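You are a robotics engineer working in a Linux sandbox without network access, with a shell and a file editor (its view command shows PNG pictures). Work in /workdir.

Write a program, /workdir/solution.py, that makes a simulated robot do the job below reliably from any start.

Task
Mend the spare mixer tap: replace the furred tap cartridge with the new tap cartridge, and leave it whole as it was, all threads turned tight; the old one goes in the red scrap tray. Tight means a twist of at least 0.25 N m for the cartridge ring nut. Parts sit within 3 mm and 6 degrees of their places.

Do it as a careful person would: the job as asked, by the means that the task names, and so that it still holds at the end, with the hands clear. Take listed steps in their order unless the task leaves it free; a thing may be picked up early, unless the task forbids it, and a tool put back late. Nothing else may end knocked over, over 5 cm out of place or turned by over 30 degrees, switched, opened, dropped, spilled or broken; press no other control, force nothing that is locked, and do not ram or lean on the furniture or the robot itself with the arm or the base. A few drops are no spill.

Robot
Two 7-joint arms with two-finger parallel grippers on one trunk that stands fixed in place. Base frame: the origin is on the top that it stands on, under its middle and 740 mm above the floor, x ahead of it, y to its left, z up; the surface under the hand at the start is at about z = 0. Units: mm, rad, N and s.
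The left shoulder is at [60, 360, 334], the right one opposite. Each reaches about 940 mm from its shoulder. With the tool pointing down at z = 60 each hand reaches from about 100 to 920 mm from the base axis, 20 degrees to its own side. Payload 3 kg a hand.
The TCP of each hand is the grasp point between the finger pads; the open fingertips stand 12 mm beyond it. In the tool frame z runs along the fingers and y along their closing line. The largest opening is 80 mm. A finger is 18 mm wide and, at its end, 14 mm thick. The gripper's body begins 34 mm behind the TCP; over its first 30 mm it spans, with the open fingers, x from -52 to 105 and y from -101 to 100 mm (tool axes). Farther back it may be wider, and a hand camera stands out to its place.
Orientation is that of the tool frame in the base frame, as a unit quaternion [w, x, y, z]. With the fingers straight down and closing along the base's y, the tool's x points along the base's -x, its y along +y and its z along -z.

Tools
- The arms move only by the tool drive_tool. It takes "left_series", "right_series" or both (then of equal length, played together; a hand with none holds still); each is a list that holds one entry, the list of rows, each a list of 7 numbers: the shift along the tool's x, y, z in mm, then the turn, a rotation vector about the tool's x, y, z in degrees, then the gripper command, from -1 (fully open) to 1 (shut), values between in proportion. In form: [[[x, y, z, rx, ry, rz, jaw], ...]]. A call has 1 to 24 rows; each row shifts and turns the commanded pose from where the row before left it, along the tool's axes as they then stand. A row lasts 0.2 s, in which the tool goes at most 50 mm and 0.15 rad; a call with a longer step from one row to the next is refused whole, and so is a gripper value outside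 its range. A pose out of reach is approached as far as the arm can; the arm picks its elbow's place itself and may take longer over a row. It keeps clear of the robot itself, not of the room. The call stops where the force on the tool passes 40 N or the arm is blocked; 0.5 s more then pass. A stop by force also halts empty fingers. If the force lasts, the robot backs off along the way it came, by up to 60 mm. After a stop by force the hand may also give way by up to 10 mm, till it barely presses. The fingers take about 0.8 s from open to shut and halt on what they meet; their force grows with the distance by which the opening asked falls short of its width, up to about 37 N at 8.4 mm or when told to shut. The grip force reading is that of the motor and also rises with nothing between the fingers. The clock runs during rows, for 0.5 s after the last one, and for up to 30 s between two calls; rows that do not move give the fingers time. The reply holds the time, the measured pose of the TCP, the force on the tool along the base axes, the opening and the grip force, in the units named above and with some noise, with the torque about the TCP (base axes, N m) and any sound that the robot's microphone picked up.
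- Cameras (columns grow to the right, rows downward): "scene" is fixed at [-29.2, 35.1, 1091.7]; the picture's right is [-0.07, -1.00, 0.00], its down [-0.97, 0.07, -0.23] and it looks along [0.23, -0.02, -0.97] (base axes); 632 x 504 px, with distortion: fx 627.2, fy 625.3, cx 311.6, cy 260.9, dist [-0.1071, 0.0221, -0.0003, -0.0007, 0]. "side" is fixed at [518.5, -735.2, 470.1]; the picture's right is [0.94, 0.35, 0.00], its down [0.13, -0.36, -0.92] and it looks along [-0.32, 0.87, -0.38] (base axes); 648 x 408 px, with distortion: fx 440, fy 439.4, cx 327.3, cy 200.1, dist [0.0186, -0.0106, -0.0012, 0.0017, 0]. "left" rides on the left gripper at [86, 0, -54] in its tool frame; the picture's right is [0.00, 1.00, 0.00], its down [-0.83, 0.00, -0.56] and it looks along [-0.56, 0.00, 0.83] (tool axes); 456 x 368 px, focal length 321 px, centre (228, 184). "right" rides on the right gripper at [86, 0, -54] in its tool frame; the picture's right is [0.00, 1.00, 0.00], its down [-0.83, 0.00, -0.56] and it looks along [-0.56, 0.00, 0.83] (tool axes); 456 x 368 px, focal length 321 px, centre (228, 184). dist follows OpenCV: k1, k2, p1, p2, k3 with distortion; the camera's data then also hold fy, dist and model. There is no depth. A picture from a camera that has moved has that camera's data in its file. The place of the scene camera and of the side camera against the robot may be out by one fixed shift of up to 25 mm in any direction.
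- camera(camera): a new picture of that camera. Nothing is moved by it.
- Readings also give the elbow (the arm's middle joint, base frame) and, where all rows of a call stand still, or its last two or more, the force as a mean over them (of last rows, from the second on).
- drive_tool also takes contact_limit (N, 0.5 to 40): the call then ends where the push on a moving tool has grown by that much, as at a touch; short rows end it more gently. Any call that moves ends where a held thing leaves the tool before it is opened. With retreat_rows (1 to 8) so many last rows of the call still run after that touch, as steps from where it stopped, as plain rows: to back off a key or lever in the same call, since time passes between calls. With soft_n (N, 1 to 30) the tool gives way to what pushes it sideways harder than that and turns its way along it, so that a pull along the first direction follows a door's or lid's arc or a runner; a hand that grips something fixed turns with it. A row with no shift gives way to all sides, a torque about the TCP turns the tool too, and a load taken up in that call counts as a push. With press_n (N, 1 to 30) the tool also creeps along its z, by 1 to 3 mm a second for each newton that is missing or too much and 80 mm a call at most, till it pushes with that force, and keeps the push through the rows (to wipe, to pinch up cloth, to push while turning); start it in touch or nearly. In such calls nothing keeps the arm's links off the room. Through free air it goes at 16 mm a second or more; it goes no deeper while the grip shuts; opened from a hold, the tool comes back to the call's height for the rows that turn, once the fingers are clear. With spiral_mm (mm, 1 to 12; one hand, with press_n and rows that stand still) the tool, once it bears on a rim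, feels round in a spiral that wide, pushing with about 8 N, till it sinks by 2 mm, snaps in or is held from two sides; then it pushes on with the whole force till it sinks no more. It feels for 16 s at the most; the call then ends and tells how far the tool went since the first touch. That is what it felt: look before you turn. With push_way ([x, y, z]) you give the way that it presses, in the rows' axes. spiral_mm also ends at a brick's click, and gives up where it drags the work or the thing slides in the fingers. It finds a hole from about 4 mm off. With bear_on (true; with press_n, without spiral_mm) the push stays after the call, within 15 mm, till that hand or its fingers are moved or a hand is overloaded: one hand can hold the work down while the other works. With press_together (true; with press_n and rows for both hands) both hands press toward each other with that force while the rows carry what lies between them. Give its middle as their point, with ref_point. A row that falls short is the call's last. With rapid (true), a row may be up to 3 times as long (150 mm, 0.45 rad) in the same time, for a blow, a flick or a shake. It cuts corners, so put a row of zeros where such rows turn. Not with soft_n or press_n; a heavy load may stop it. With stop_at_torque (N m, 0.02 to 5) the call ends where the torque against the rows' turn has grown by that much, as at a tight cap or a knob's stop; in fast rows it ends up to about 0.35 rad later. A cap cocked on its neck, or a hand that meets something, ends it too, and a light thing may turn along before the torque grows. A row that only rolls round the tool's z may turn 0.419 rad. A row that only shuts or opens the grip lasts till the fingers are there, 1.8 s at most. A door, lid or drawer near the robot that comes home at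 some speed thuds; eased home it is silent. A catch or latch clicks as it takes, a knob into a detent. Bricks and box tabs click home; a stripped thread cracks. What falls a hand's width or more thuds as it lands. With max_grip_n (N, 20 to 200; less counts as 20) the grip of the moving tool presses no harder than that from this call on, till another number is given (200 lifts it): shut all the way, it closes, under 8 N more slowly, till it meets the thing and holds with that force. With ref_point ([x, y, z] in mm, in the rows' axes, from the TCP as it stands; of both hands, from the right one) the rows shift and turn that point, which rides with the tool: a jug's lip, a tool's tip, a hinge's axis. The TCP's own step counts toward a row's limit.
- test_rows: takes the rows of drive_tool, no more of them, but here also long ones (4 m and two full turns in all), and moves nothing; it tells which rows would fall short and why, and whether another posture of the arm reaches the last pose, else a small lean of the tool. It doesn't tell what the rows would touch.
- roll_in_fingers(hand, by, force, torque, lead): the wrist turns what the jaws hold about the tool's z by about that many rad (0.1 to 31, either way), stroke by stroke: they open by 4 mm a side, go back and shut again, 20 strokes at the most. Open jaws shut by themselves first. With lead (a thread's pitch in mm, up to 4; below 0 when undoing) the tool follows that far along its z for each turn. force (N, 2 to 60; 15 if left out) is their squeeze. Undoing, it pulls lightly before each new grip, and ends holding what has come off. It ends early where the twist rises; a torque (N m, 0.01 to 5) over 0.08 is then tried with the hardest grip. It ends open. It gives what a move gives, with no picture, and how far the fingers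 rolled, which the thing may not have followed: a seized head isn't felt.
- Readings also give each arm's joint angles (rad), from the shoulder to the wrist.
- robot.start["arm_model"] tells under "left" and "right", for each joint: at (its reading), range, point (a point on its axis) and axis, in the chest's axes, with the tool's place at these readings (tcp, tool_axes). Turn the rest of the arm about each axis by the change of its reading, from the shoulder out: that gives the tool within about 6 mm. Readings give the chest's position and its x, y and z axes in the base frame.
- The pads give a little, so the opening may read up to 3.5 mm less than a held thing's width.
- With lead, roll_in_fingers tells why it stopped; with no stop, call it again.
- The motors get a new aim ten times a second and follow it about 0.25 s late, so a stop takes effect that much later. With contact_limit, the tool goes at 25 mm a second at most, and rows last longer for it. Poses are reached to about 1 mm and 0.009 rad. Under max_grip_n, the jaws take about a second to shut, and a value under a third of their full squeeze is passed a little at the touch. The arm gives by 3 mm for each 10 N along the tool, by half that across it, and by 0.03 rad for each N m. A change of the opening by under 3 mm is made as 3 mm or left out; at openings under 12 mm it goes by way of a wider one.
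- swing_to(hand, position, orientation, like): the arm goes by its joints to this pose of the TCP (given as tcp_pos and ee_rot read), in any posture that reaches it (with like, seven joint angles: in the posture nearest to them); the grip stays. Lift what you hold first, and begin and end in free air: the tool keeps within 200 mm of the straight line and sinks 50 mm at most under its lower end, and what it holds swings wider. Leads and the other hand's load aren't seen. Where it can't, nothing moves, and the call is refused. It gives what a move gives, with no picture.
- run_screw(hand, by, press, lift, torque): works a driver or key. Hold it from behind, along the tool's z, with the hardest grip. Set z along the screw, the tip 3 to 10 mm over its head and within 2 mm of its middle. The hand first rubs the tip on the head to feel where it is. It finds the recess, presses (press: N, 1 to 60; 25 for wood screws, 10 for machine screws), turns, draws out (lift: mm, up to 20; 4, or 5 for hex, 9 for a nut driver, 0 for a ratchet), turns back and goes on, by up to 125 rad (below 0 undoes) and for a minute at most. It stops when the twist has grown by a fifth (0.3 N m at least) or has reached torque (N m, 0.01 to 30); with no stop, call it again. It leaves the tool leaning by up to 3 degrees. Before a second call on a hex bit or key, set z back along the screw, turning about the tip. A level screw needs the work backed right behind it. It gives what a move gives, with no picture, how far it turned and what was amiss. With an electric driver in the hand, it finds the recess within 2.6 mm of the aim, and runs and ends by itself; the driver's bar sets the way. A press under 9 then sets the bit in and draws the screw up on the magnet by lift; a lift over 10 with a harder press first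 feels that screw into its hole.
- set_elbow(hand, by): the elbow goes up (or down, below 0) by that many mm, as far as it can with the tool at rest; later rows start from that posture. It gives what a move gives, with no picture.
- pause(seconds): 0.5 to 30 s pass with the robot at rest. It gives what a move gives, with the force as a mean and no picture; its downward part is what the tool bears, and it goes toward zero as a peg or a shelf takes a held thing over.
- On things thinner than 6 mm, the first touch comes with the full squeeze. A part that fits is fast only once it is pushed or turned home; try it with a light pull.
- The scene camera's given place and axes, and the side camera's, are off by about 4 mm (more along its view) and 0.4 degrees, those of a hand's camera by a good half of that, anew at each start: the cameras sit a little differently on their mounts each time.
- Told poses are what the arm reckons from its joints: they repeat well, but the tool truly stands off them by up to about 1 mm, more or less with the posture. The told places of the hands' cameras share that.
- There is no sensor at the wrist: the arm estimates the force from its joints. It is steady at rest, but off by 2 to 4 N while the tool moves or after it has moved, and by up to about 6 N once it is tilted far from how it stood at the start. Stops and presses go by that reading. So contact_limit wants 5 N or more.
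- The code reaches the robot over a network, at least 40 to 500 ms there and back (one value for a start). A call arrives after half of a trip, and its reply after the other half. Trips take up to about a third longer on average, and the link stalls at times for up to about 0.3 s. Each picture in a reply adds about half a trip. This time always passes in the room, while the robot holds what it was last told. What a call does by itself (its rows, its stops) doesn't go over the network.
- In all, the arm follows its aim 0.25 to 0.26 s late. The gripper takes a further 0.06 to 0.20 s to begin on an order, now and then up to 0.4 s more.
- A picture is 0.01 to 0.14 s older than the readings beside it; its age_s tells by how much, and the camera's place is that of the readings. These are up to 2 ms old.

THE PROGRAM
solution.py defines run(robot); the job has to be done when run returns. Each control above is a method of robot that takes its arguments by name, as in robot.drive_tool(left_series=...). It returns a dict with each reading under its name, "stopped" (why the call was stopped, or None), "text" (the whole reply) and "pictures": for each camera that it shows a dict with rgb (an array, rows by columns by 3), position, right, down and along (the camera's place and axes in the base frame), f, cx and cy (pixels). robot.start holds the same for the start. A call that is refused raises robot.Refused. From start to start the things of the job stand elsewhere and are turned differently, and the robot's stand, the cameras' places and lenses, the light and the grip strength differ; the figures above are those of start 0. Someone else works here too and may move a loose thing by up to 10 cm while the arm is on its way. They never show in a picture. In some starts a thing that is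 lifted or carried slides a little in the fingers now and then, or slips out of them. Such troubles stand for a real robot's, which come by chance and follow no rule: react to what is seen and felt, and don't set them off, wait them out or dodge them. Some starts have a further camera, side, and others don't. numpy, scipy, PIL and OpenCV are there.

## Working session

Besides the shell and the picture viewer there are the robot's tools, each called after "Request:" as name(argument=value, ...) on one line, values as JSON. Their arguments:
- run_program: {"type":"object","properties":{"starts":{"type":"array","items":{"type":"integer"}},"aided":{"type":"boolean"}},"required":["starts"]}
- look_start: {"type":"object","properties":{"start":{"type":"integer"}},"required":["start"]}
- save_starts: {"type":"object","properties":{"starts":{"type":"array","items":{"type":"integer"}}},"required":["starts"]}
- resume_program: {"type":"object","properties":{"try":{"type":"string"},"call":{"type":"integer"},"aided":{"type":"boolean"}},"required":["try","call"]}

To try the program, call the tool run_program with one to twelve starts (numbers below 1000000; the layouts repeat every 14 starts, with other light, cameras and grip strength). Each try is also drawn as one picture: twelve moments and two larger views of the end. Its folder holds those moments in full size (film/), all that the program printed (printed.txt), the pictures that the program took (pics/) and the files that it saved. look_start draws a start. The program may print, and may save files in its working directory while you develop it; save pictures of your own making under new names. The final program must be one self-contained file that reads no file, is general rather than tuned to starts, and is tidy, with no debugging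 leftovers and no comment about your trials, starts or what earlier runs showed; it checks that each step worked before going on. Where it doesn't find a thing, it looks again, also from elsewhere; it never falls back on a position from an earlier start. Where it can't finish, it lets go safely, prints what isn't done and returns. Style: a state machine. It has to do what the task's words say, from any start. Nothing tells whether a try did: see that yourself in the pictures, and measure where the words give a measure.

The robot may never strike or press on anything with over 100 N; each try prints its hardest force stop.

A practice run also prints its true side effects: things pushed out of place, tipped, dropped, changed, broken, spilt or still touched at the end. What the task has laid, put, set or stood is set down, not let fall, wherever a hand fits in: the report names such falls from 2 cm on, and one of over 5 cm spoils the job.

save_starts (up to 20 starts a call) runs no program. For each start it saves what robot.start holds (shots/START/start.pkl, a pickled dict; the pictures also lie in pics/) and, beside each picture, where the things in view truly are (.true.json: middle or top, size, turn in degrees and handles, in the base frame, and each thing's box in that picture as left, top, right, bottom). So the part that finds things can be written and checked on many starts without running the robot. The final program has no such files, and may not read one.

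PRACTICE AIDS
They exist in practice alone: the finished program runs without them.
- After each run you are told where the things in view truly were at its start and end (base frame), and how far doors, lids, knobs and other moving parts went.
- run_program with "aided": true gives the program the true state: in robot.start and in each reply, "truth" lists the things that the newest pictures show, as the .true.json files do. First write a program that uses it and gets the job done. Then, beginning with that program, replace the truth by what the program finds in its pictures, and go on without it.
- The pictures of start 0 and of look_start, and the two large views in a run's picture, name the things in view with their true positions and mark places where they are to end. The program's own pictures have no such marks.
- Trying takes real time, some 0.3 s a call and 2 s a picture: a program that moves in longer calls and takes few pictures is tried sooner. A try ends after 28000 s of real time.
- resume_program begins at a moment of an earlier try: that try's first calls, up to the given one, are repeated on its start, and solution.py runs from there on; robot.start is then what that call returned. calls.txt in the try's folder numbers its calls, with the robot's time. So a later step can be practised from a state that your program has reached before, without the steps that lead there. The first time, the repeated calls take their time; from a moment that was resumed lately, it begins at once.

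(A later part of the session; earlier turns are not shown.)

```bash
cd /workdir; cat dev/src/f_job.py | sed -n 1,420p
```

```text
# --------------------------------------------------------------------------------------- job

HOVER = 65.0            # a grasp is looked at from this far back
HAND_HEIGHT = 105.0     # the least height of an empty hand on its way
CARRY_HEIGHT = 40.0     # how high a part is lifted off the table
SAG = 20.0              # how much lower a part may hang that has slipped
TIGHT_TWIST = 0.5       # N m, twice what the ring nut needs
SEEN = 0.22             # the share of its edges from which on a thing counts as seen
FLAT = (5, 5, 0, 0, 0, 5)       # leeways for a fit: on a level surface, and any way at all
FREE = (5, 5, 5, 9, 9, 9)
PITCHES = (0, -12, -25, -35, -50, 12, 22, 30, 36)                         # of the grasps worth trying
LEVER_TURNS = np.array([0, 12, -12, 24, -24, 180, 168, 192, 156, 204.0])     # of the hand against the handle


class State(Enum):
    SURVEY = auto()         # map the table from above
    MEASURE_TAP = auto()    # find the tap exactly with the hand's camera
    DECIDE = auto()         # choose the next step from where the parts are
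    FETCH = auto()          # take a part up from the table, or pull it off the tap
    UNSCREW = auto()        # undo the ring nut and lift it off
    PARK = auto()           # stand the held part on the table
    SCRAP = auto()          # set the old cartridge down in the tray
    MOUNT = auto()          # put the held part on the tap
    TIGHTEN = auto()        # screw the ring nut tight
    SEARCH = auto()         # look for a part that is not where it was
    RECOVER = auto()        # get clear after a step has gone wrong
    RESCUE = auto()         # put down a part that has slipped but still hangs in the fingers
    INSPECT = auto()        # look the finished job over and withdraw
    GIVE_UP = auto()        # let go safely and say what is not done
    DONE = auto()


class Job:
    """The state machine. Each state does one step, checks it, and returns the next state."""

    STEPS, TROUBLES = 160, 14       # it gives up after so many of either

    def __init__(self, robot):
        self.robot, self.room = robot, Room()
        self.arms = [Arm(robot, side, self.room) for side in ("left", "right")]
        self.worker = self.arm = None       # the arm that works on the tap, and the one that is in use
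        self.tap = self.tray = None
        self.overheads, self.close_views = [], []
        self.scene_shift = np.zeros(3)      # the error of the scene camera's told place
        self.measured = False
        self.lies = {}                      # the parts that are not in the hand, as last seen
        self.lost = {}                      # the parts to be searched for, with the places where they last were
        self.part = None                    # the part that the present step is about
        self.hold = None                    # how the hand holds it, while it does
        self.screwed = THREAD_TURN          # how far the ring nut is turned on
        self.strokes = None                 # the yaws between which the hand can turn the ring nut
        self.lever_costs = None             # what speaks against each of the LEVER_TURNS on the tap
        self.scrapped, self.fitted = False, []
        self.tried_tray = set()             # the arms that cannot reach the tray

    def run(self):
        state, troubles = State.SURVEY, 0
        for step in count():
            if state is State.DONE:
                return
            try:
                if state is not State.GIVE_UP and (step > self.STEPS or troubles > self.TROUBLES):
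                    raise Stuck("too much has gone wrong")
                state = getattr(self, state.name.lower())()
            except (Trouble, self.robot.Refused) as trouble:
                print(f"{state.name.lower()}: {trouble}")
                state, troubles = State.RECOVER, troubles + 1
            except Stuck as reason:
                print(f"Giving up: {reason}.")
                state = State.GIVE_UP

    # The states.

    def survey(self):
        pictures = self.robot.start["pictures"]
        self.overheads = [View(pictures["scene"])]
        self.close_views = [View(pictures[arm.side]) for arm in self.arms]
        self.spot_layout()
        for arm in self.arms[::-1]:
            self.put_away(arm)
        self.overheads.insert(0, self.overhead())
        self.spot_layout()
        arm = self.bring_out(self.arms[0]) if self.tap is None or self.tray is None else self.arms[0]
        self.arm, rest = arm, arm.pose
        for twist in (0, 1.6 * arm.twist_middle):
            if arm.travel(rest + [0, 0, 0, twist, 0]):
                self.close_views.append(arm.look())
        self.spot_layout()
        if self.tap is None or self.tray is None:
            raise Stuck("the tap or the scrap tray is nowhere to be seen")
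        self.worker = self.arms[0]
        return State.MEASURE_TAP

    def measure_tap(self):
        arm, rough, whole = self.bring_out(self.worker), self.tap.foot, assembly([LEVER, NUT, OLD])
        poses = self.poses_over(rough, 235.0)
        costs, views = arm.cost(poses, 0), []
        while not views:
            pose = arm.reach(poses, costs, 0)
            if pose is None:
                raise Stuck("the tap cannot be made out from close by")
            costs[abs(wrap(poses[:, 3] - pose[3])) < 25] = np.inf
            view = arm.look()
            found = search(whole, [Lie.standing(rough, 0, turn) for turn in range(0, 360, 6)], view, 36, FLAT)
            found = fit(whole, found.lie, [view], (5, 5, 3, 0, 0, 5))
            views = [view] * int(found.share > 0.3)
        self.place_tap(found.lie)
        for z, sides in ((225, (0, 1)), (175, (1, 0.5, 0))):
            low, high = self.yaw_window(z, 140, 80)
            for side in sides:
                if arm.travel(pose_at(self.tap.foot, z, low + side * (high - low))):
                    arm.raise_elbow()
                    views.append(arm.look())
        tap, arm.mount = calibrate(whole, self.tap, views)
        self.place_tap(tap)

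        self.scene_shift = tap.foot - rough
        for view in self.overheads:
            view.origin = view.told_origin + self.scene_shift
        self.overheads.append(self.overhead())
        self.close_views += views
        self.measured = True
        self.spot_layout()
        self.strokes = self.yaw_window(NUT.seat + NUT.grip, 120, NUT.width + 16)
        self.lever_costs = self.rate_lever_turns()
        if NEW not in self.lies:
            self.lost[NEW] = tap.foot
        return State.DECIDE

    def decide(self):
        due = next((part for part in (NEW, NUT, LEVER) if part not in self.fitted), None)
        in_the_way = [part for part in (LEVER, NUT, OLD, NEW) if part not in self.fitted and self.on_tap(part)]
        if self.hold:
            if self.part is OLD:
                return State.SCRAP
            return State.MOUNT if self.part is due and self.scrapped and not in_the_way else State.PARK
        if self.lost:
            self.part = next(iter(self.lost))
            return State.SEARCH
        if due is NUT and in_the_way == [NUT] and self.on_thread():
            return State.TIGHTEN
        self.part = in_the_way[0] if in_the_way else due if self.scrapped else OLD
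        if self.part is None:
            return State.INSPECT
        return State.UNSCREW if self.part is NUT and self.on_thread() else State.FETCH

    def fetch(self):
        part, lie = self.part, self.lies[self.part]
        from_tap, ignore = self.on_tap(part), self.around(part)
        poses, widths, costs = self.grasps(part, lie)
        opening = min(widths[costs.argmin()] + (26 if from_tap else 34), 80)
        back = max(HOVER, HAND_HEIGHT - lie.at(part.middle)[2])
        for arm in self.arms:
            total = costs + arm.cost(poses, back, ignore + ["arms"] * (arm is not self.arm), opening)
            if np.isfinite(total).any():
                self.bring_out(arm).jaws(opening)
                pose = arm.reach(poses, total, back)
                if pose is not None:
                    break
        else:
            raise Stuck(f"neither hand can get at the {part.name}")
        width, grasp = widths[(poses == pose).all(axis=1)][0], Lie.of_tool(pose).within(lie)

        for distance in (0,) if from_tap else (28, 0):
            if not self.see_again(part):
                arm.move(backed_off(pose, back))
                return self.lose(part, lie.at(part.middle))
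            tool = grasp.out_of(self.lies[part])
            if apart(tool.foot, pose) > 9 and distance:
                return State.DECIDE
            self.approach(backed_off(pose_of(tool.foot, tool.axes), distance))
        self.close_on(width)
        self.take_up(self.lies[part])
        self.lift()
        return State.DECIDE

    def unscrew(self):
        low, high = self.strokes
        arm = self.grip_nut(low)
        while True:
            self.screwed -= high - low
            self.stroke(high)
            if self.screwed < 240:
                z = arm.measured()[2]
                arm.move(raised(arm.pose, 4.5), rest=3)
                if arm.measured()[2] > z + 3 and arm.force()[2] > -5:
                    break
            if self.screwed < -THREAD_TURN:
                raise Stuck("the ring nut does not come loose")
            self.grip_nut(low, again=True)
        self.screwed = 0.0
        self.take_up(Lie.standing(self.tap.foot, arm.measured()[2] - NUT.grip))
        self.lift()
        return State.DECIDE

    def park(self):
        arm, part = self.arm, self.part
        poses, costs = self.free_spots()
        pose = arm.reach(raised(poses, CARRY_HEIGHT), costs, 0, onward=-CARRY_HEIGHT - 4)
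        if pose is None:
            raise Stuck(f"there is no room for the {part.name}")
        lie = self.set_down(0.0)
        if lie.tilt > 8 or part.lowest(lie) > 4:
            return self.lose(part, lie.at(part.middle))
        self.note(part, Lie.standing(lie.foot, 0, lie.heading))
        return State.DECIDE

    def scrap(self):
        arm, height = self.arm, TRAY_RIM + 18
        for _ in range(4):
            poses, costs = self.tray_poses()
            if arm.reach(raised(poses, height - TRAY_FLOOR), costs, 0, onward=TRAY_FLOOR - height) is None:
                if arm.side in self.tried_tray:
                    raise Stuck("the scrap tray is out of reach")
                self.tried_tray.add(arm.side)
                return State.PARK
            floor = spot_tray_floor(arm.look(), self.tray.foot)
            if floor is not None and apart(floor, self.held().at(OLD.middle)) < 25:
                break
            self.find_tray(floor)
        else:
            raise Trouble("the scrap tray is not under the hand")
        arm.move(arm.pose + np.r_[(floor - self.held().at(OLD.middle))[:2] / 2, 0, 0, 0])
        lie = self.set_down(TRAY_FLOOR)
        self.scrapped = self.shows_in_tray(arm.look())
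        return State.DECIDE if self.scrapped else self.lose(OLD, lie.foot)

    def mount(self):
        arm, part = self.arm, self.part
        entry = MOUTH if part is NEW else STEM_TOP
        home = part.seat + (THREAD_PITCH * THREAD_TURN / 360 if part is NUT else 0)
        if arm is not self.worker or abs(self.hold.upright_pitch) > (27 if part is NEW else 14):
            return State.PARK
        if part is LEVER:
            yaws = [self.tap.heading + arm.measured()[3] - self.held().heading]
        elif part is NUT:
            yaws = self.strokes[1] - np.arange(0, 30, 5.0)
        else:
            yaws = np.arange(0, 360, 15.0)
        poses = np.array([self.hold.pose_for(self.tap.foot, home, yaw) for yaw in yaws])
        costs = arm.cost(raised(poses, -8 * (part is NEW)), 0, self.around(part)) + np.arange(len(yaws)) * (part is NUT) * 5
        pose = arm.reach(raised(poses, entry + 20 - home), costs, 0, onward=home - entry - 20)
        if pose is None:
            return State.PARK

        for ahead, aside in ((0, 0), (0, 0), (1.6, 0), (-1.6, 0), (0, 1.6), (0, -1.6)):
            view = arm.look()
            self.see_held(view)
            aim = self.see_tap(view).foot + ahead * level(pose[3]) + aside * level(pose[3] + 90)
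            arm.move(self.hold.pose_for(aim, entry + 5, pose[3]), rest=2)
            arm.settle(0.5)
            arm.lower(self.hold.pose_for(aim, home - 1, pose[3]))
            if part is LEVER and self.held().foot[2] > home + 3.5:
                arm.feel_in()
            if self.held().foot[2] < home + 3.5:
                break
            arm.move(raised(arm.pose, entry + 20 - self.held().foot[2]), step=8, rest=1)
        else:
            print(f"The {part.name} does not go on; taking it anew.")
            return State.PARK

        arm.press({NEW: 26, NUT: 7, LEVER: 33}[part], 5)
        self.note(part, Lie.standing(self.tap.foot, home, self.tap.heading))
        self.release()
        for _ in range(2):
            if part is LEVER and not arm.latched:
                self.press_lever()
        if not self.check_seat(part, home) or part is LEVER and not arm.latched:
            return self.lose(part, self.tap.foot)
        if part is not NUT:
            self.fitted.append(part)
        return State.DECIDE

    def tighten(self):
        low, high = self.strokes
        arm = self.grip_nut(high)
        while self.screwed < THREAD_TURN - 90:
            turn = min(high - low, THREAD_TURN - 70 - self.screwed)
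            self.screwed += turn
            if self.stroke(high - turn, stop_at_torque=0.6):
                self.screwed = THREAD_TURN
            self.grip_nut(high, again=True)
        for _ in range(8):
            tight = arm.roll(by=6.0, force=60, torque=TIGHT_TWIST, lead=THREAD_PITCH)
            if tight:
                break
        self.screwed = THREAD_TURN
        self.note(NUT, Lie.standing(self.tap.foot, NUT.seat))
        self.release()
        arm.untwist()
        if not tight or not self.check_seat(NUT, NUT.seat):
            raise Trouble("the ring nut is not tight on its seat")
        self.fitted.append(NUT)
        return State.DECIDE

    def search(self):
        part = self.part
        self.room.things["unseen"] = [block(self.tap.foot, 170, 45)]
        for place in self.places_to_search(self.lost[part]):
            view = self.look_at(place, 265)
            for guess in self.guesses(part, view, place) if view else ():
                lie = self.confirm(part, guess, view)
                if lie:
                    del self.lost[part], self.room.things["unseen"]
                    self.note(part, lie)
                    return State.DECIDE
        raise Stuck(f"the {part.name} is nowhere to be found")

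    def recover(self):
        arm = self.arm
        if arm is None or not self.measured:
            raise Stuck("the tap could not be measured")
        grip, arm.grip = arm.grip, 0.0
        arm.grip = opening = arm.jaws(arm.opening)
        if self.hold and opening < 4:
            self.lose(self.part, self.held().at(self.part.middle))
        if self.hold and opening < grip - 3:
            return State.RESCUE
        if not self.hold:
            arm.jaws(max(opening + 16, 40))
            arm.move(backed_off(arm.pose, 30), step=8)
            arm.move(raised(arm.pose, np.clip(200 - arm.pose[2], 0, 40)), step=8, rest=1)
        else:
            self.lift()
        return State.DECIDE

    def rescue(self):
        arm, lie = self.arm, self.held()
        self.take_up(Lie(lie.foot - SAG * UP, lie.axes))
        self.get_clear()
        places, _ = self.free_places()
        poses = arm.pose + (places - point(lie.foot, self.part.lowest(self.held()) - 15)) @ np.eye(3, 5)
        if arm.reach(poses, apart(poses, arm.pose) / 2 + arm.cost(poses, 0), 0) is None:
            raise Stuck(f"there is no room for the {self.part.name}")
        self.lower_and_let_go()
        return self.lose(self.part, arm.pose)

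    def inspect(self):
        for arm in self.arms:
            self.put_away(arm)
        if not self.worker.latched:
            self.fitted.remove(LEVER)
            return State.DECIDE
        if not self.shows_in_tray(self.overhead()):
            view = self.look_at(self.tray.foot, 265)
            if view and not self.shows_in_tray(view):
                self.scrapped = False
                return self.lose(OLD, self.tray.foot)
            self.put_away(self.arm)
        print("The tap has its new cartridge, and the old one is in the scrap tray.")
        return State.DONE

    def give_up(self):
        undone = [f"the {part.name} is not fitted" for part in (NEW, NUT, LEVER) if part not in self.fitted]
        print("Not done:", "; ".join(["the old cartridge is not in the tray"] * (not self.scrapped) + undone))
        for step in (self.park, self.lower_and_let_go, lambda: self.put_away(self.arm)):
            with suppress(Trouble, Stuck, self.robot.Refused):
                if self.arm and (self.hold or step != self.park):
                    step()
        return State.DONE

    # What is where.

    def note(self, part, lie):
        self.lies[part] = lie
        self.room.things[part.name] = [block(centre, centre[2] + 0.7 * radius, radius) for centre, radius in
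                                       zip(lie.at(part.balls[:, :3]), part.balls[:, 3])]

    def forget(self, part):
        self.lies.pop(part, None)
        self.room.things.pop(part.name, None)

    def lose(self, part, place):
        print(f"Looking for the {part.name}.")
        self.forget(part)
        self.lost[part], self.hold, self.arm.load = place, None, NO_LOAD
        return State.DECIDE

    def take_up(self, lie):
        """From now on the part, which lies so, rides with the hand."""
        self.forget(self.part)
        self.hold = Hold(self.part, lie.within(self.arm.tool()))
        self.arm.load = np.c_[self.hold.lie.at(self.part.balls[:, :3]), self.part.balls[:, 3]]

    def held(self):
        return self.hold.lie.out_of(self.arm.tool())

    def on_tap(self, part):
        middle = self.lies[part].at(part.middle) if part in self.lies else None
        return middle is not None and apart(middle, self.tap.foot) < 35 and middle[2] > 65

    def on_thread(self):
        return self.on_tap(NUT) and self.lies[NUT].foot[2] < NUT.seat + 7.5

    def around(self, part):
        """The things that the hand may come close to when it handles this part."""
        if part in self.lies and not self.on_tap(part):
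            return [part.name]
        return ["tap", part.name] + [other.name for other in self.lies if self.on_tap(other)]

    def place_tap(self, lie):
        tap = self.tap = Lie.standing(lie.foot, 0, lie.heading)
        self.room.things["tap"] = [block(tap.foot, MOUTH, 26), block(tap.foot, 7, 0, tap.heading, PLATE),
                                   block(tap.foot, 18, 0, tap.heading, PLINTH),
                                   block(tap.at((55, 0, 0)), 75, 15, tap.heading, (50, 0))]
        for part in (LEVER, NUT, OLD):
            self.note(part, Lie.standing(tap.foot, part.seat, tap.heading))

    def place_tray(self, place, heading):
        self.tray = Lie.standing(place, 0, heading)
        self.room.things["tray"] = [block(place, TRAY_RIM, 12, heading, np.array(TRAY) - 10)]

    # Seeing.

    def overhead(self):
        view = View(self.robot.camera(camera="scene")["pictures"]["scene"])
        view.origin = view.told_origin + self.scene_shift
        return view

    def spot_layout(self):
```

```bash
cd /workdir; cat dev/src/f_job.py | sed -n 420,820p
```

```text
    def spot_layout(self):
        """Take from the pictures so far where the things roughly are, and map the room round them."""
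        def first(spot):
            return next((found for found in map(spot, self.overheads + self.close_views) if found is not None), None)

        tap, tray, blue = None if self.measured else first(spot_tap), first(spot_tray), first(spot_blue)
        if tap is not None:
            self.tap = Lie.standing(tap)
            self.room.things["tap"] = [block(tap, 150, 125)]
            self.arms.sort(key=lambda arm: abs(apart(tap, arm.shoulder) - 500))
        if tray is not None:
            self.place_tray(*tray[:2])
        if blue is not None:
            self.note(NEW, Lie.standing(blue))
        small = [(thing.foot, half[0] + 10) for thing, half in ((self.tap, PLATE), (self.tray, TRAY)) if thing]
        self.room.map(self.overheads, self.close_views, small)

    def see_tap(self, view):
        """Where this picture shows the tap; seen from the pose of the work, it shares that pose's errors."""
        found = fit(assembly(filter(self.on_tap, self.lies)), self.tap, [view], (0.7, 0.7, 0.7, 0, 0, 0))
        return found.lie if found.share > SEEN else self.tap

    def see_on_tap(self, part, view):
        """The part's lie on the tap, or None if this picture looks more like the tap without it."""
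        tap = self.see_tap(view)
        if part is LEVER:
            lies = [Lie.standing(tap.foot, part.seat + rise, turn) for rise in (0, 6) for turn in range(0, 360, 6)]
            tap = Lie.standing(tap.foot, tap.foot[2], search(part.solids, lies, view, 0, (1, 1, 3, 0, 0, 5)).lie.heading)
        rest = assembly(other for other in self.lies if other is not part and self.on_tap(other))
        heights = part.seat + np.arange(-2, 13, 0.5)
        gains = [Outline(rest + [solid.lifted(z) for solid in part.solids], tap, view).gain(tap) for z in heights]
        if max(gains) - Outline(rest, tap, view).gain(tap) < (-20 if part is NUT else 60):
            return None
        return Lie.standing(tap.foot, heights[np.argmax(gains)], tap.heading)

    def see_again(self, part):
        """Check from close by that the part is where it was, and bring its lie on the table up to date."""
        view = self.arm.look()
        if self.on_tap(part):
            return self.see_on_tap(part, view) is not None
        found = search(part.solids, [self.lies[part]], view, 14, FLAT)
        if found.share > SEEN:
            self.note(part, found.lie)
        return found.share > SEEN

    def see_held(self, view):
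        """Measure how the part lies in the fingers now: it may have slid down or swung."""
        tool, long = self.arm.tool(), self.part in (OLD, NEW)
        leeway = (0.7 * long, 2, 4, 0, 3 * long, 0)
        guesses = [self.hold.lie.nudged(np.array([*tool.axes[2] * -slide, 0, swing, 0]))
                   for slide, swing in [(0, 0), (3.5, 0), (7, 0), (12, 0)] + [(0, 7), (0, -7)] * long]
        fits = [fit(self.part.solids, guess.out_of(tool), [view], leeway, tool) for guess in guesses]
        found = max(fits, key=lambda found: found.gain * (1.12 if found is fits[0] else 1))
        if found.share > (0.15 if abs(self.hold.upright_pitch) < 30 else 0.28):
            self.take_up(found.lie)

    def check_seat(self, part, z):
        """Tell whether a picture shows the part on the tap at this height, and facing the tap's way."""
        lie = self.see_on_tap(part, self.arm.look())
        return lie is not None and abs(lie.foot[2] - z) < 3 and abs(wrap(lie.heading - self.tap.heading)) < 4

    def shows_in_tray(self, view):
        """Tell whether this picture shows something of the old cartridge's size amid the tray's red."""
        points = GRID + 0.7 * TRAY_RIM * UP
        red = (view.from_above(view.red, points) > 0.5) & (apart(GRID, self.tray.foot) < 190)
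        if not red.any():
            return False
        inside = cv2.fillConvexPoly(np.zeros(red.shape, np.uint8), cv2.convexHull(max(blobs(red), key=len)), 1)
        other = cv2.erode(inside, disc(2)) & (view.from_above(~view.red & ~view.table, points) > 0.5)
        return cv2.morphologyEx(other, cv2.MORPH_OPEN, disc(2)).any()

    def find_tray(self, floor):
        """The tray is not where it was: go by the piece of it that shows, or look for it from above."""
        if floor is None:
            self.put_away(self.arm)
            found = spot_tray(self.overhead())
            self.bring_out(self.arm)
            if found is None:
                raise Trouble("the scrap tray is not to be seen")
        self.place_tray(*((floor, self.tray.heading) if floor is not None else found[:2]))

    def look_at(self, place, distance, unlike=None):
        """A hand's picture of a place from this far, if possible from another side than a given view; or None."""
        target = point(place, 110 if apart(place, self.tap.foot) < 30 else 15)
        yaws, pitches, farther = np.array(list(product(np.arange(0, 360, 15.0), (0, -15, -30, 15), (0, 100)))).T
        poses = np.c_[np.tile(target, (len(yaws), 1)), yaws, pitches]
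        poses[:, :3] -= tool_axes(poses) @ CAMERA + (distance + farther[:, None]) * (tool_axes(poses) @ CAMERA_AIM)
        poses[:, 2] = np.maximum(poses[:, 2], HAND_HEIGHT)
        costs = abs(pitches + 5) / 3 + farther / 3
        if unlike:
            costs += np.maximum(75 - abs(wrap(poses[:, 3] - bearing(target - unlike.origin))), 0) / 2
        for arm in self.arms:
            total = costs + arm.cost(poses, 0, ["arms"] * (arm is not self.arm), 80.0)
            if np.isfinite(total).any():
                self.bring_out(arm).jaws(80)
                if arm.reach(poses, total, 0) is not None:
                    return arm.look()
        return None

    def places_to_search(self, last):
        """Where a part was last, then what shows from above, then all over the table."""
        yield last
        spots = self.strange_spots(self.overhead(), last, 900, None)
        for arm in self.arms:
            self.put_away(arm)
        for spot in self.strange_spots(self.overhead(), last, 900, None):
            spots += [spot] * all(apart(spot, other) > 60 for other in spots)
        yield from sorted(spots, key=lambda spot: apart(spot, last))[:6]
        places = GRID[45::45, 10::45].reshape(-1, 3)
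        places = places[self.room.clearance(places, 0.0, self.arm, self.room.things) > 0]
        yield from places[np.argsort(apart(places, last))][:20]

    def strange_spots(self, view, near, span, looker):
        """Places where this picture shows something small, and no known thing stands there or in front."""
        def strange(spot):
            ray = spot + 20 * UP + np.arange(0, 400, 8)[:, None] * unit(view.origin - spot)
            return self.room.clearance(ray[ray[:, 2] < view.origin[2]], 0.0, looker, ["unseen", "tray"]).min() > 3

        return [spot for spot in spot_loose(view, near, span) if strange(spot)]

    def surface(self, place):
        """The height of what a thing at this place rests on."""
        for thing, half, z in ((self.tap, PLINTH, 18.0), (self.tap, PLATE, 6.5), (self.tray, TRAY, TRAY_FLOOR)):
            if (abs(thing.local(point(place, 0))[:2]) < half).all():
                return z
        return 0.0

    def apart_from_tap(self, view):
        solids = assembly(filter(self.on_tap, self.lies))
        return view.without(self.tap.at(Outline(solids, self.tap, view).places))

    def guesses(self, part, view, place):
        """The lies that this picture suggests for the part round the place, the likeliest first."""
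        spots = [spot for spot in self.strange_spots(view, place, 190, self.arm)
                 if view.project(spot)[1] < 0.8 * len(view.rgb)]
        plain = self.apart_from_tap(view)
        fits = [search(part.solids, part.rests(spot, self.surface(spot)), plain, 20, FLAT) for spot in spots[:5]]
        lies = [found.lie for found in sorted(fits, key=lambda found: -found.share) if found.share > 0.17][:3]
        seated = self.see_on_tap(part, view) if apart(place, self.tap.foot) < 150 else None
        return [seated] * (seated is not None) + lies

    def confirm(self, part, guess, first):
        """Look at a guess closely from another side. Returns the part's lie, if both pictures show it."""
        place = guess.at(part.middle)
        second = self.look_at(place, 175, first)
        if second is None:
            return None
        if place[2] > 65:
            return self.see_on_tap(part, second)
        views = [self.apart_from_tap(view) for view in (first, second)]
        lies = [guess, search(part.solids, part.rests(place, self.surface(place)), views[1], 12, FLAT).lie]
        found = best_of(fit(part.solids, lie, views, FLAT) for lie in lies)
        free = best_of(fit(part.solids, lie, views, FREE) for lie in lies)
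        if free.gain > 1.25 * found.gain and self.arm is self.worker:
            found = free
        column, row = np.maximum(second.project(found.lie.at(part.middle)).astype(int) - 25, 0)
        blue = second.blue[row:row + 50, column:column + 50].sum() > 375
        return found.lie if found.share > SEEN and blue == (part is NEW) else None

    # Choosing poses.

    def poses_over(self, place, z):
        return np.array([pose_at(place, z, yaw) for yaw in np.arange(0, 360, 15.0)])

    def yaw_window(self, z, most, opening):
        """With the hand over the tap: the widest range of yaw, up to the given one, that it has at this height."""
        arm = self.worker
        yaws = bearing(self.tap.foot - arm.shoulder) + arm.twist_middle + np.arange(-140, 141, 5.0)
        poses = np.array([pose_at(self.tap.foot, z, yaw) for yaw in yaws])
        room = np.minimum(arm.clearance(poses, ["tap"] + [part.name for part in (LEVER, NUT, OLD, NEW)], opening), 45)
        steps = most // 5
        while steps > 5:
            least = np.lib.stride_tricks.sliding_window_view(room, steps + 1).min(axis=1)
            first = np.argmax(least - abs(np.arange(len(least)) - len(least) / 2) / 10)
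            if least[first] < 8:
                steps -= 1
                continue
            barred = [end for end, beyond in ((first, -4), (first + steps, 4))
                      if not arm.can_turn(poses[first + steps // 2], poses[end] + [0, 0, -2, beyond, 0])]
            if not barred:
                return yaws[first], yaws[first + steps]
            room[barred] = 0
        raise Stuck("there is no room to turn the hand over the tap")

    def rate_lever_turns(self):
        """With the hand over the tap: what speaks against each turn of the hand for pressing the lever on."""
        arm = self.worker
        poses = np.array([pose_at(self.tap.foot, LEVER.seat + LEVER.grip, self.tap.heading + turn) for turn in LEVER_TURNS])
        costs = arm.cost(poses, HOVER, ["tap"] + [part.name for part in (LEVER, NUT, OLD, NEW)], 68.0)
        cramped = [np.isinf(cost) or not arm.can_turn(pose, raised(pose, -14)) for pose, cost in zip(poses, costs)]
        return np.minimum(costs + abs(wrap(LEVER_TURNS)) / 12 + 20 * np.array(cramped), 80)

    def grasps(self, part, lie):
        """Poses that take hold of the part, with its width at each and what speaks against each."""
        axis, floor, slanted = lie.axes[:, 2], part.lowest(lie), 8 < lie.tilt < 172
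        if slanted:
            yaws = bearing(axis) + np.array([0.0, 180.0])
        elif part is LEVER:
            yaws = bearing(lie.axes[:, 0]) + (LEVER_TURNS if lie.tilt < 90 else np.array([90, -90, 70, -70, 110, -110]))
        else:
            yaws = np.arange(0, 360, 15.0)
        against = np.zeros(len(yaws))
        if part is LEVER and lie.tilt <= 8:
            against = 1.5 * self.lever_costs
        options = []
        for (rank, (height, width)), (yaw, cost), pitch in product(enumerate(part.grips), zip(yaws, against), PITCHES):
            if pitch and self.on_tap(part) and not slanted:
                continue
            pose = np.r_[lie.at((0, 0, height)), yaw, pitch]
            rise = max(floor + 1 + least_height(pitch) - pose[2], 0)
            pose = raised(pose, rise)
            fingers = lie.local(Lie.of_tool(pose).at(FINGERS + np.sign(FINGERS) * [0, width / 2, 0]))
            if rise > 6 or any(solid.holds(fingers).any() for solid in part.solids):
                continue
            hold = Hold(part, lie.within(Lie.of_tool(pose)))
            if part is OLD:
                cost += abs(pitch)
            else:
                cost += 1.2 * min(abs(hold.upright_pitch), 25) + 2 * hold.best_pitch()[1]
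            options.append((pose, width, cost + 12 * (rank if lie.tilt < 45 else len(part.grips) - 1 - rank)))
        if not options:
            raise Stuck(f"the {part.name} lies so that it cannot be gripped")
        return map(np.array, zip(*options))

    def free_places(self):
        """Places of free table within the worker's reach, and the room round each."""
        places = GRID[::3, ::3].reshape(-1, 3)
        reach = apart(places, self.worker.shoulder)
        places = places[(places[:, 0] > 80) & (apart(places, self.tap.foot) < 520) & (reach > 320) & (reach < 780)]
        room = self.room.clearance(places + 15 * UP, 0.0, self.arm)
        between = np.linspace(places, self.tap.foot, 12) + 40 * UP
        usable = (room > 26) & (self.room.clearance(between, 0.0, self.arm, self.room.things).min(axis=0) > 0)
        if not usable.any():
            raise Stuck(f"there is no room for the {self.part.name}")
        return places[usable], room[usable]

    def free_spots(self):
        """Poses that set the held part down as upright as can be, on free table where the worker can take it again."""
        arm, part = self.arm, self.part
        pitch, _ = self.hold.best_pitch()
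        fall = self.hold.fall(pitch)
        places, room = self.free_places()
        wanted = 45 if abs(pitch - self.hold.upright_pitch) < 8 else 90
        costs = apart(places, self.tap.foot) / 12 - np.minimum(room, wanted) / 2

        yaws = np.arange(0, 360, 20.0)
        poses = places[:, None] @ np.eye(3, 5) + np.array([self.hold.pose_for((0, 0), fall, yaw, pitch) for yaw in yaws])
        again = places[:, None] @ np.eye(3, 5) + np.array([pose_at((0, 0), part.grip, yaw) for yaw in yaws])
        if part is LEVER:
            turn = LEVER_TURNS[self.lever_costs.argmin()]
            again[..., 3] += self.hold.lie.out_of(Lie.of_tool(pose_at((0, 0), 0, 0, pitch))).heading + turn
        load, arm.load = arm.load, NO_LOAD
        regrasp = self.worker.cost(again, HOVER, ["arms"] * (arm is not self.worker), 80.0)
        arm.load = load
        regrasp = regrasp if part is LEVER else regrasp.min(axis=1, keepdims=True)
        twisting = abs(arm.polar(poses)[..., 3] - arm.polar(arm.pose)[3]) / 30
        costs = costs[:, None] + twisting + np.minimum(regrasp, 200) + arm.cost(poses, 35, opening=70.0)
        best = np.arange(len(places)), costs.argmin(axis=1)
        return poses[best], costs[best]

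    def tray_poses(self):
        """Poses that set the old cartridge down in the tray, standing or lying."""
        arm, poses, costs = self.arm, [], []
        outward = bearing(self.tray.foot - arm.shoulder)
        for pitch, twist in product(np.arange(-35, 21, 5.0), range(-120, 121, 30)):
            tilt = abs(wrap(pitch - self.hold.upright_pitch))
            if not self.hold.fall(pitch):
                poses.append(self.hold.pose_for(self.tray.foot + 8 * level(outward), TRAY_FLOOR, outward + twist, pitch))
                costs.append(min(tilt, abs(tilt - 90)) * 0.8)
        poses = np.array(poses)
        return poses, costs + arm.cost(poses, HOVER, ["tray"], 50.0)

    # Going places.

    def put_away(self, arm):
        """An idle arm goes up and aside; one beside the tap points away from it, to leave the most room."""
        if arm.way_back is not None:
            return
        outward = np.sign(arm.shoulder[1])
        poses = arm.aloft(outward * np.arange(30.0, -70, -10))
        poses = np.vstack([poses[arm.clearance(poses) > arm.ROOMY], arm.home])
        if arm.reach(poses, np.arange(len(poses)), 0) is None:
            raise Stuck(f"the {arm.side} arm cannot withdraw")
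        arm.swing(arm.pose)
        arm.way_back = arm.polar(arm.pose)[0]
        if self.tap and apart(self.tap.foot, arm.shoulder) < 420 and arm is not self.arms[0] and len(self.fitted) < 3:
            arm.sweep(outward * np.clip(abs(wrap(bearing(arm.shoulder - self.tap.foot))) - 10, 80, 150))

    def bring_out(self, arm):
        for other in self.arms:
            if other is not arm:
                self.put_away(other)
        if arm.way_back is not None:
            turn = arm.polar(arm.pose)[0]
            for turn in np.linspace(turn, arm.way_back, int(np.ceil(abs(turn - arm.way_back) / 50)) + 1)[1:]:
                arm.swing(arm.aloft(turn))
        self.arm, arm.way_back = arm, None
        return arm

    # Handling.

    def approach(self, pose):
        if self.arm.move(pose, step=8, rest=2, contact_limit=12):
            raise Trouble(f"something is in the way of the {self.part.name}")
        self.arm.settle(0.8)

    def close_on(self, width):
        self.arm.grip = self.arm.jaws(width + 6, width + 3, width, width - 3, 0, 0)
        if abs(self.arm.grip - width) > 4.5:
            self.lose(self.part, self.arm.pose)
            raise Trouble(f"the fingers closed to {self.arm.grip:.0f} mm, not on the {self.part.name}")

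    def get_clear(self):
        """Draw the held part off the tap, or lift it off the table."""
        arm, lie = self.arm, self.held()
        low = self.part.lowest(lie)
        if apart(lie.foot, self.tap.foot) < 20 and low > 30:
            top = STEM_TOP if self.on_tap(OLD) or self.on_tap(NEW) else MOUTH
            arm.move(raised(arm.pose, max(top + 18 - low, 5)), step=4, rest=1)
        elif low < CARRY_HEIGHT:
            arm.move(backed_off(arm.pose, (CARRY_HEIGHT - low) / max(np.cos(np.radians(arm.pose[4])), 0.6)), step=10, rest=1)

    def lift(self):
        self.get_clear()
        self.see_held(self.arm.look())

    def set_down(self, z):
        """Lower the held part till it touches the surface at this height, and let go. Returns how it lay then."""
        arm = self.arm
        self.see_held(arm.look())
        fall = self.hold.fall(arm.pose[4])
        arm.lower(raised(arm.pose, z + (fall or -3) - self.part.lowest(self.held())))
        lie = self.held()
        if self.part.lowest(lie) > z + fall + 10:
            self.room.things[f"obstacle {len(self.room.things)}"] = [block(lie.foot, self.part.lowest(lie), 30)]
            raise Trouble(f"the {self.part.name} has touched something on its way down")
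        arm.ease()
        self.note(self.part, lie)
        self.release()
        return lie

    def release(self):
        arm = self.arm
        width = float(arm.read("opening"))
        self.hold, arm.load = None, NO_LOAD
        arm.jaws(width + 3, width + 9, width + 26)
        arm.move(backed_off(arm.pose, 35))
        arm.move(raised(arm.pose, max(HOVER - 35, HAND_HEIGHT - arm.pose[2])), rest=1)
        arm.settle()

    def lower_and_let_go(self):
        arm = self.arm
        if self.hold:
            arm.move(pose_at(arm.pose, least_height(arm.pose[4]) + 2, *arm.pose[3:]), step=3, contact_limit=7)
        if arm.opening == 0:
            self.release()

    def nut_pose(self, place, yaw):
        undone = THREAD_TURN - np.clip(self.screwed, 0, THREAD_TURN)
        return pose_at(place, NUT.seat + NUT.grip + THREAD_PITCH * undone / 360, yaw)

    def grip_nut(self, yaw, again=False):
        """Take hold of the ring nut on its thread: coming from afar, or again after a stroke."""
        self.part, arm, pose = NUT, self.bring_out(self.worker), self.nut_pose(self.tap.foot, yaw)
        if again:
            arm.move(self.nut_pose(arm.pose, arm.pose[3]))
            arm.jaws(NUT.width + 16)
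            arm.drive(np.linspace(arm.pose, pose, int(np.ceil(abs(yaw - arm.pose[3]) / 22)) + 1)[1:])
            arm.settle()
        else:
            arm.jaws(NUT.width + 24)
            if arm.reach(pose[None], [0], HOVER) is None:
                raise Stuck("the hand cannot get at the ring nut")
            self.approach(pose)
            arm.pose = pose
        self.close_on(NUT.width)
        return arm

    def stroke(self, yaw, **options):
        """Turn the gripped nut to this yaw, following its thread; screwing on, bear on it a little."""
        arm = self.arm
        pose = raised(self.nut_pose(self.tap.foot, yaw), -1.5 * (yaw < arm.pose[3]))
        rows = int(np.ceil(abs(yaw - arm.pose[3]) / 12))
        return arm.drive([*np.linspace(arm.pose, pose, rows + 1)[1:], pose], **options)

    def press_lever(self):
        """Press the lever home with the shut fingers."""
        arm = self.arm
        arm.jaws(0)
        top = pose_at(self.tap.foot, LEVER.seat + 27 + FINGERTIP, arm.pose[3])
        arm.move(raised(top, 40))
        arm.lower(top)
        arm.press(35, 6)
        arm.move(raised(top, 40))
        arm.jaws(68)


def run(robot):
    Job(robot).run()
```

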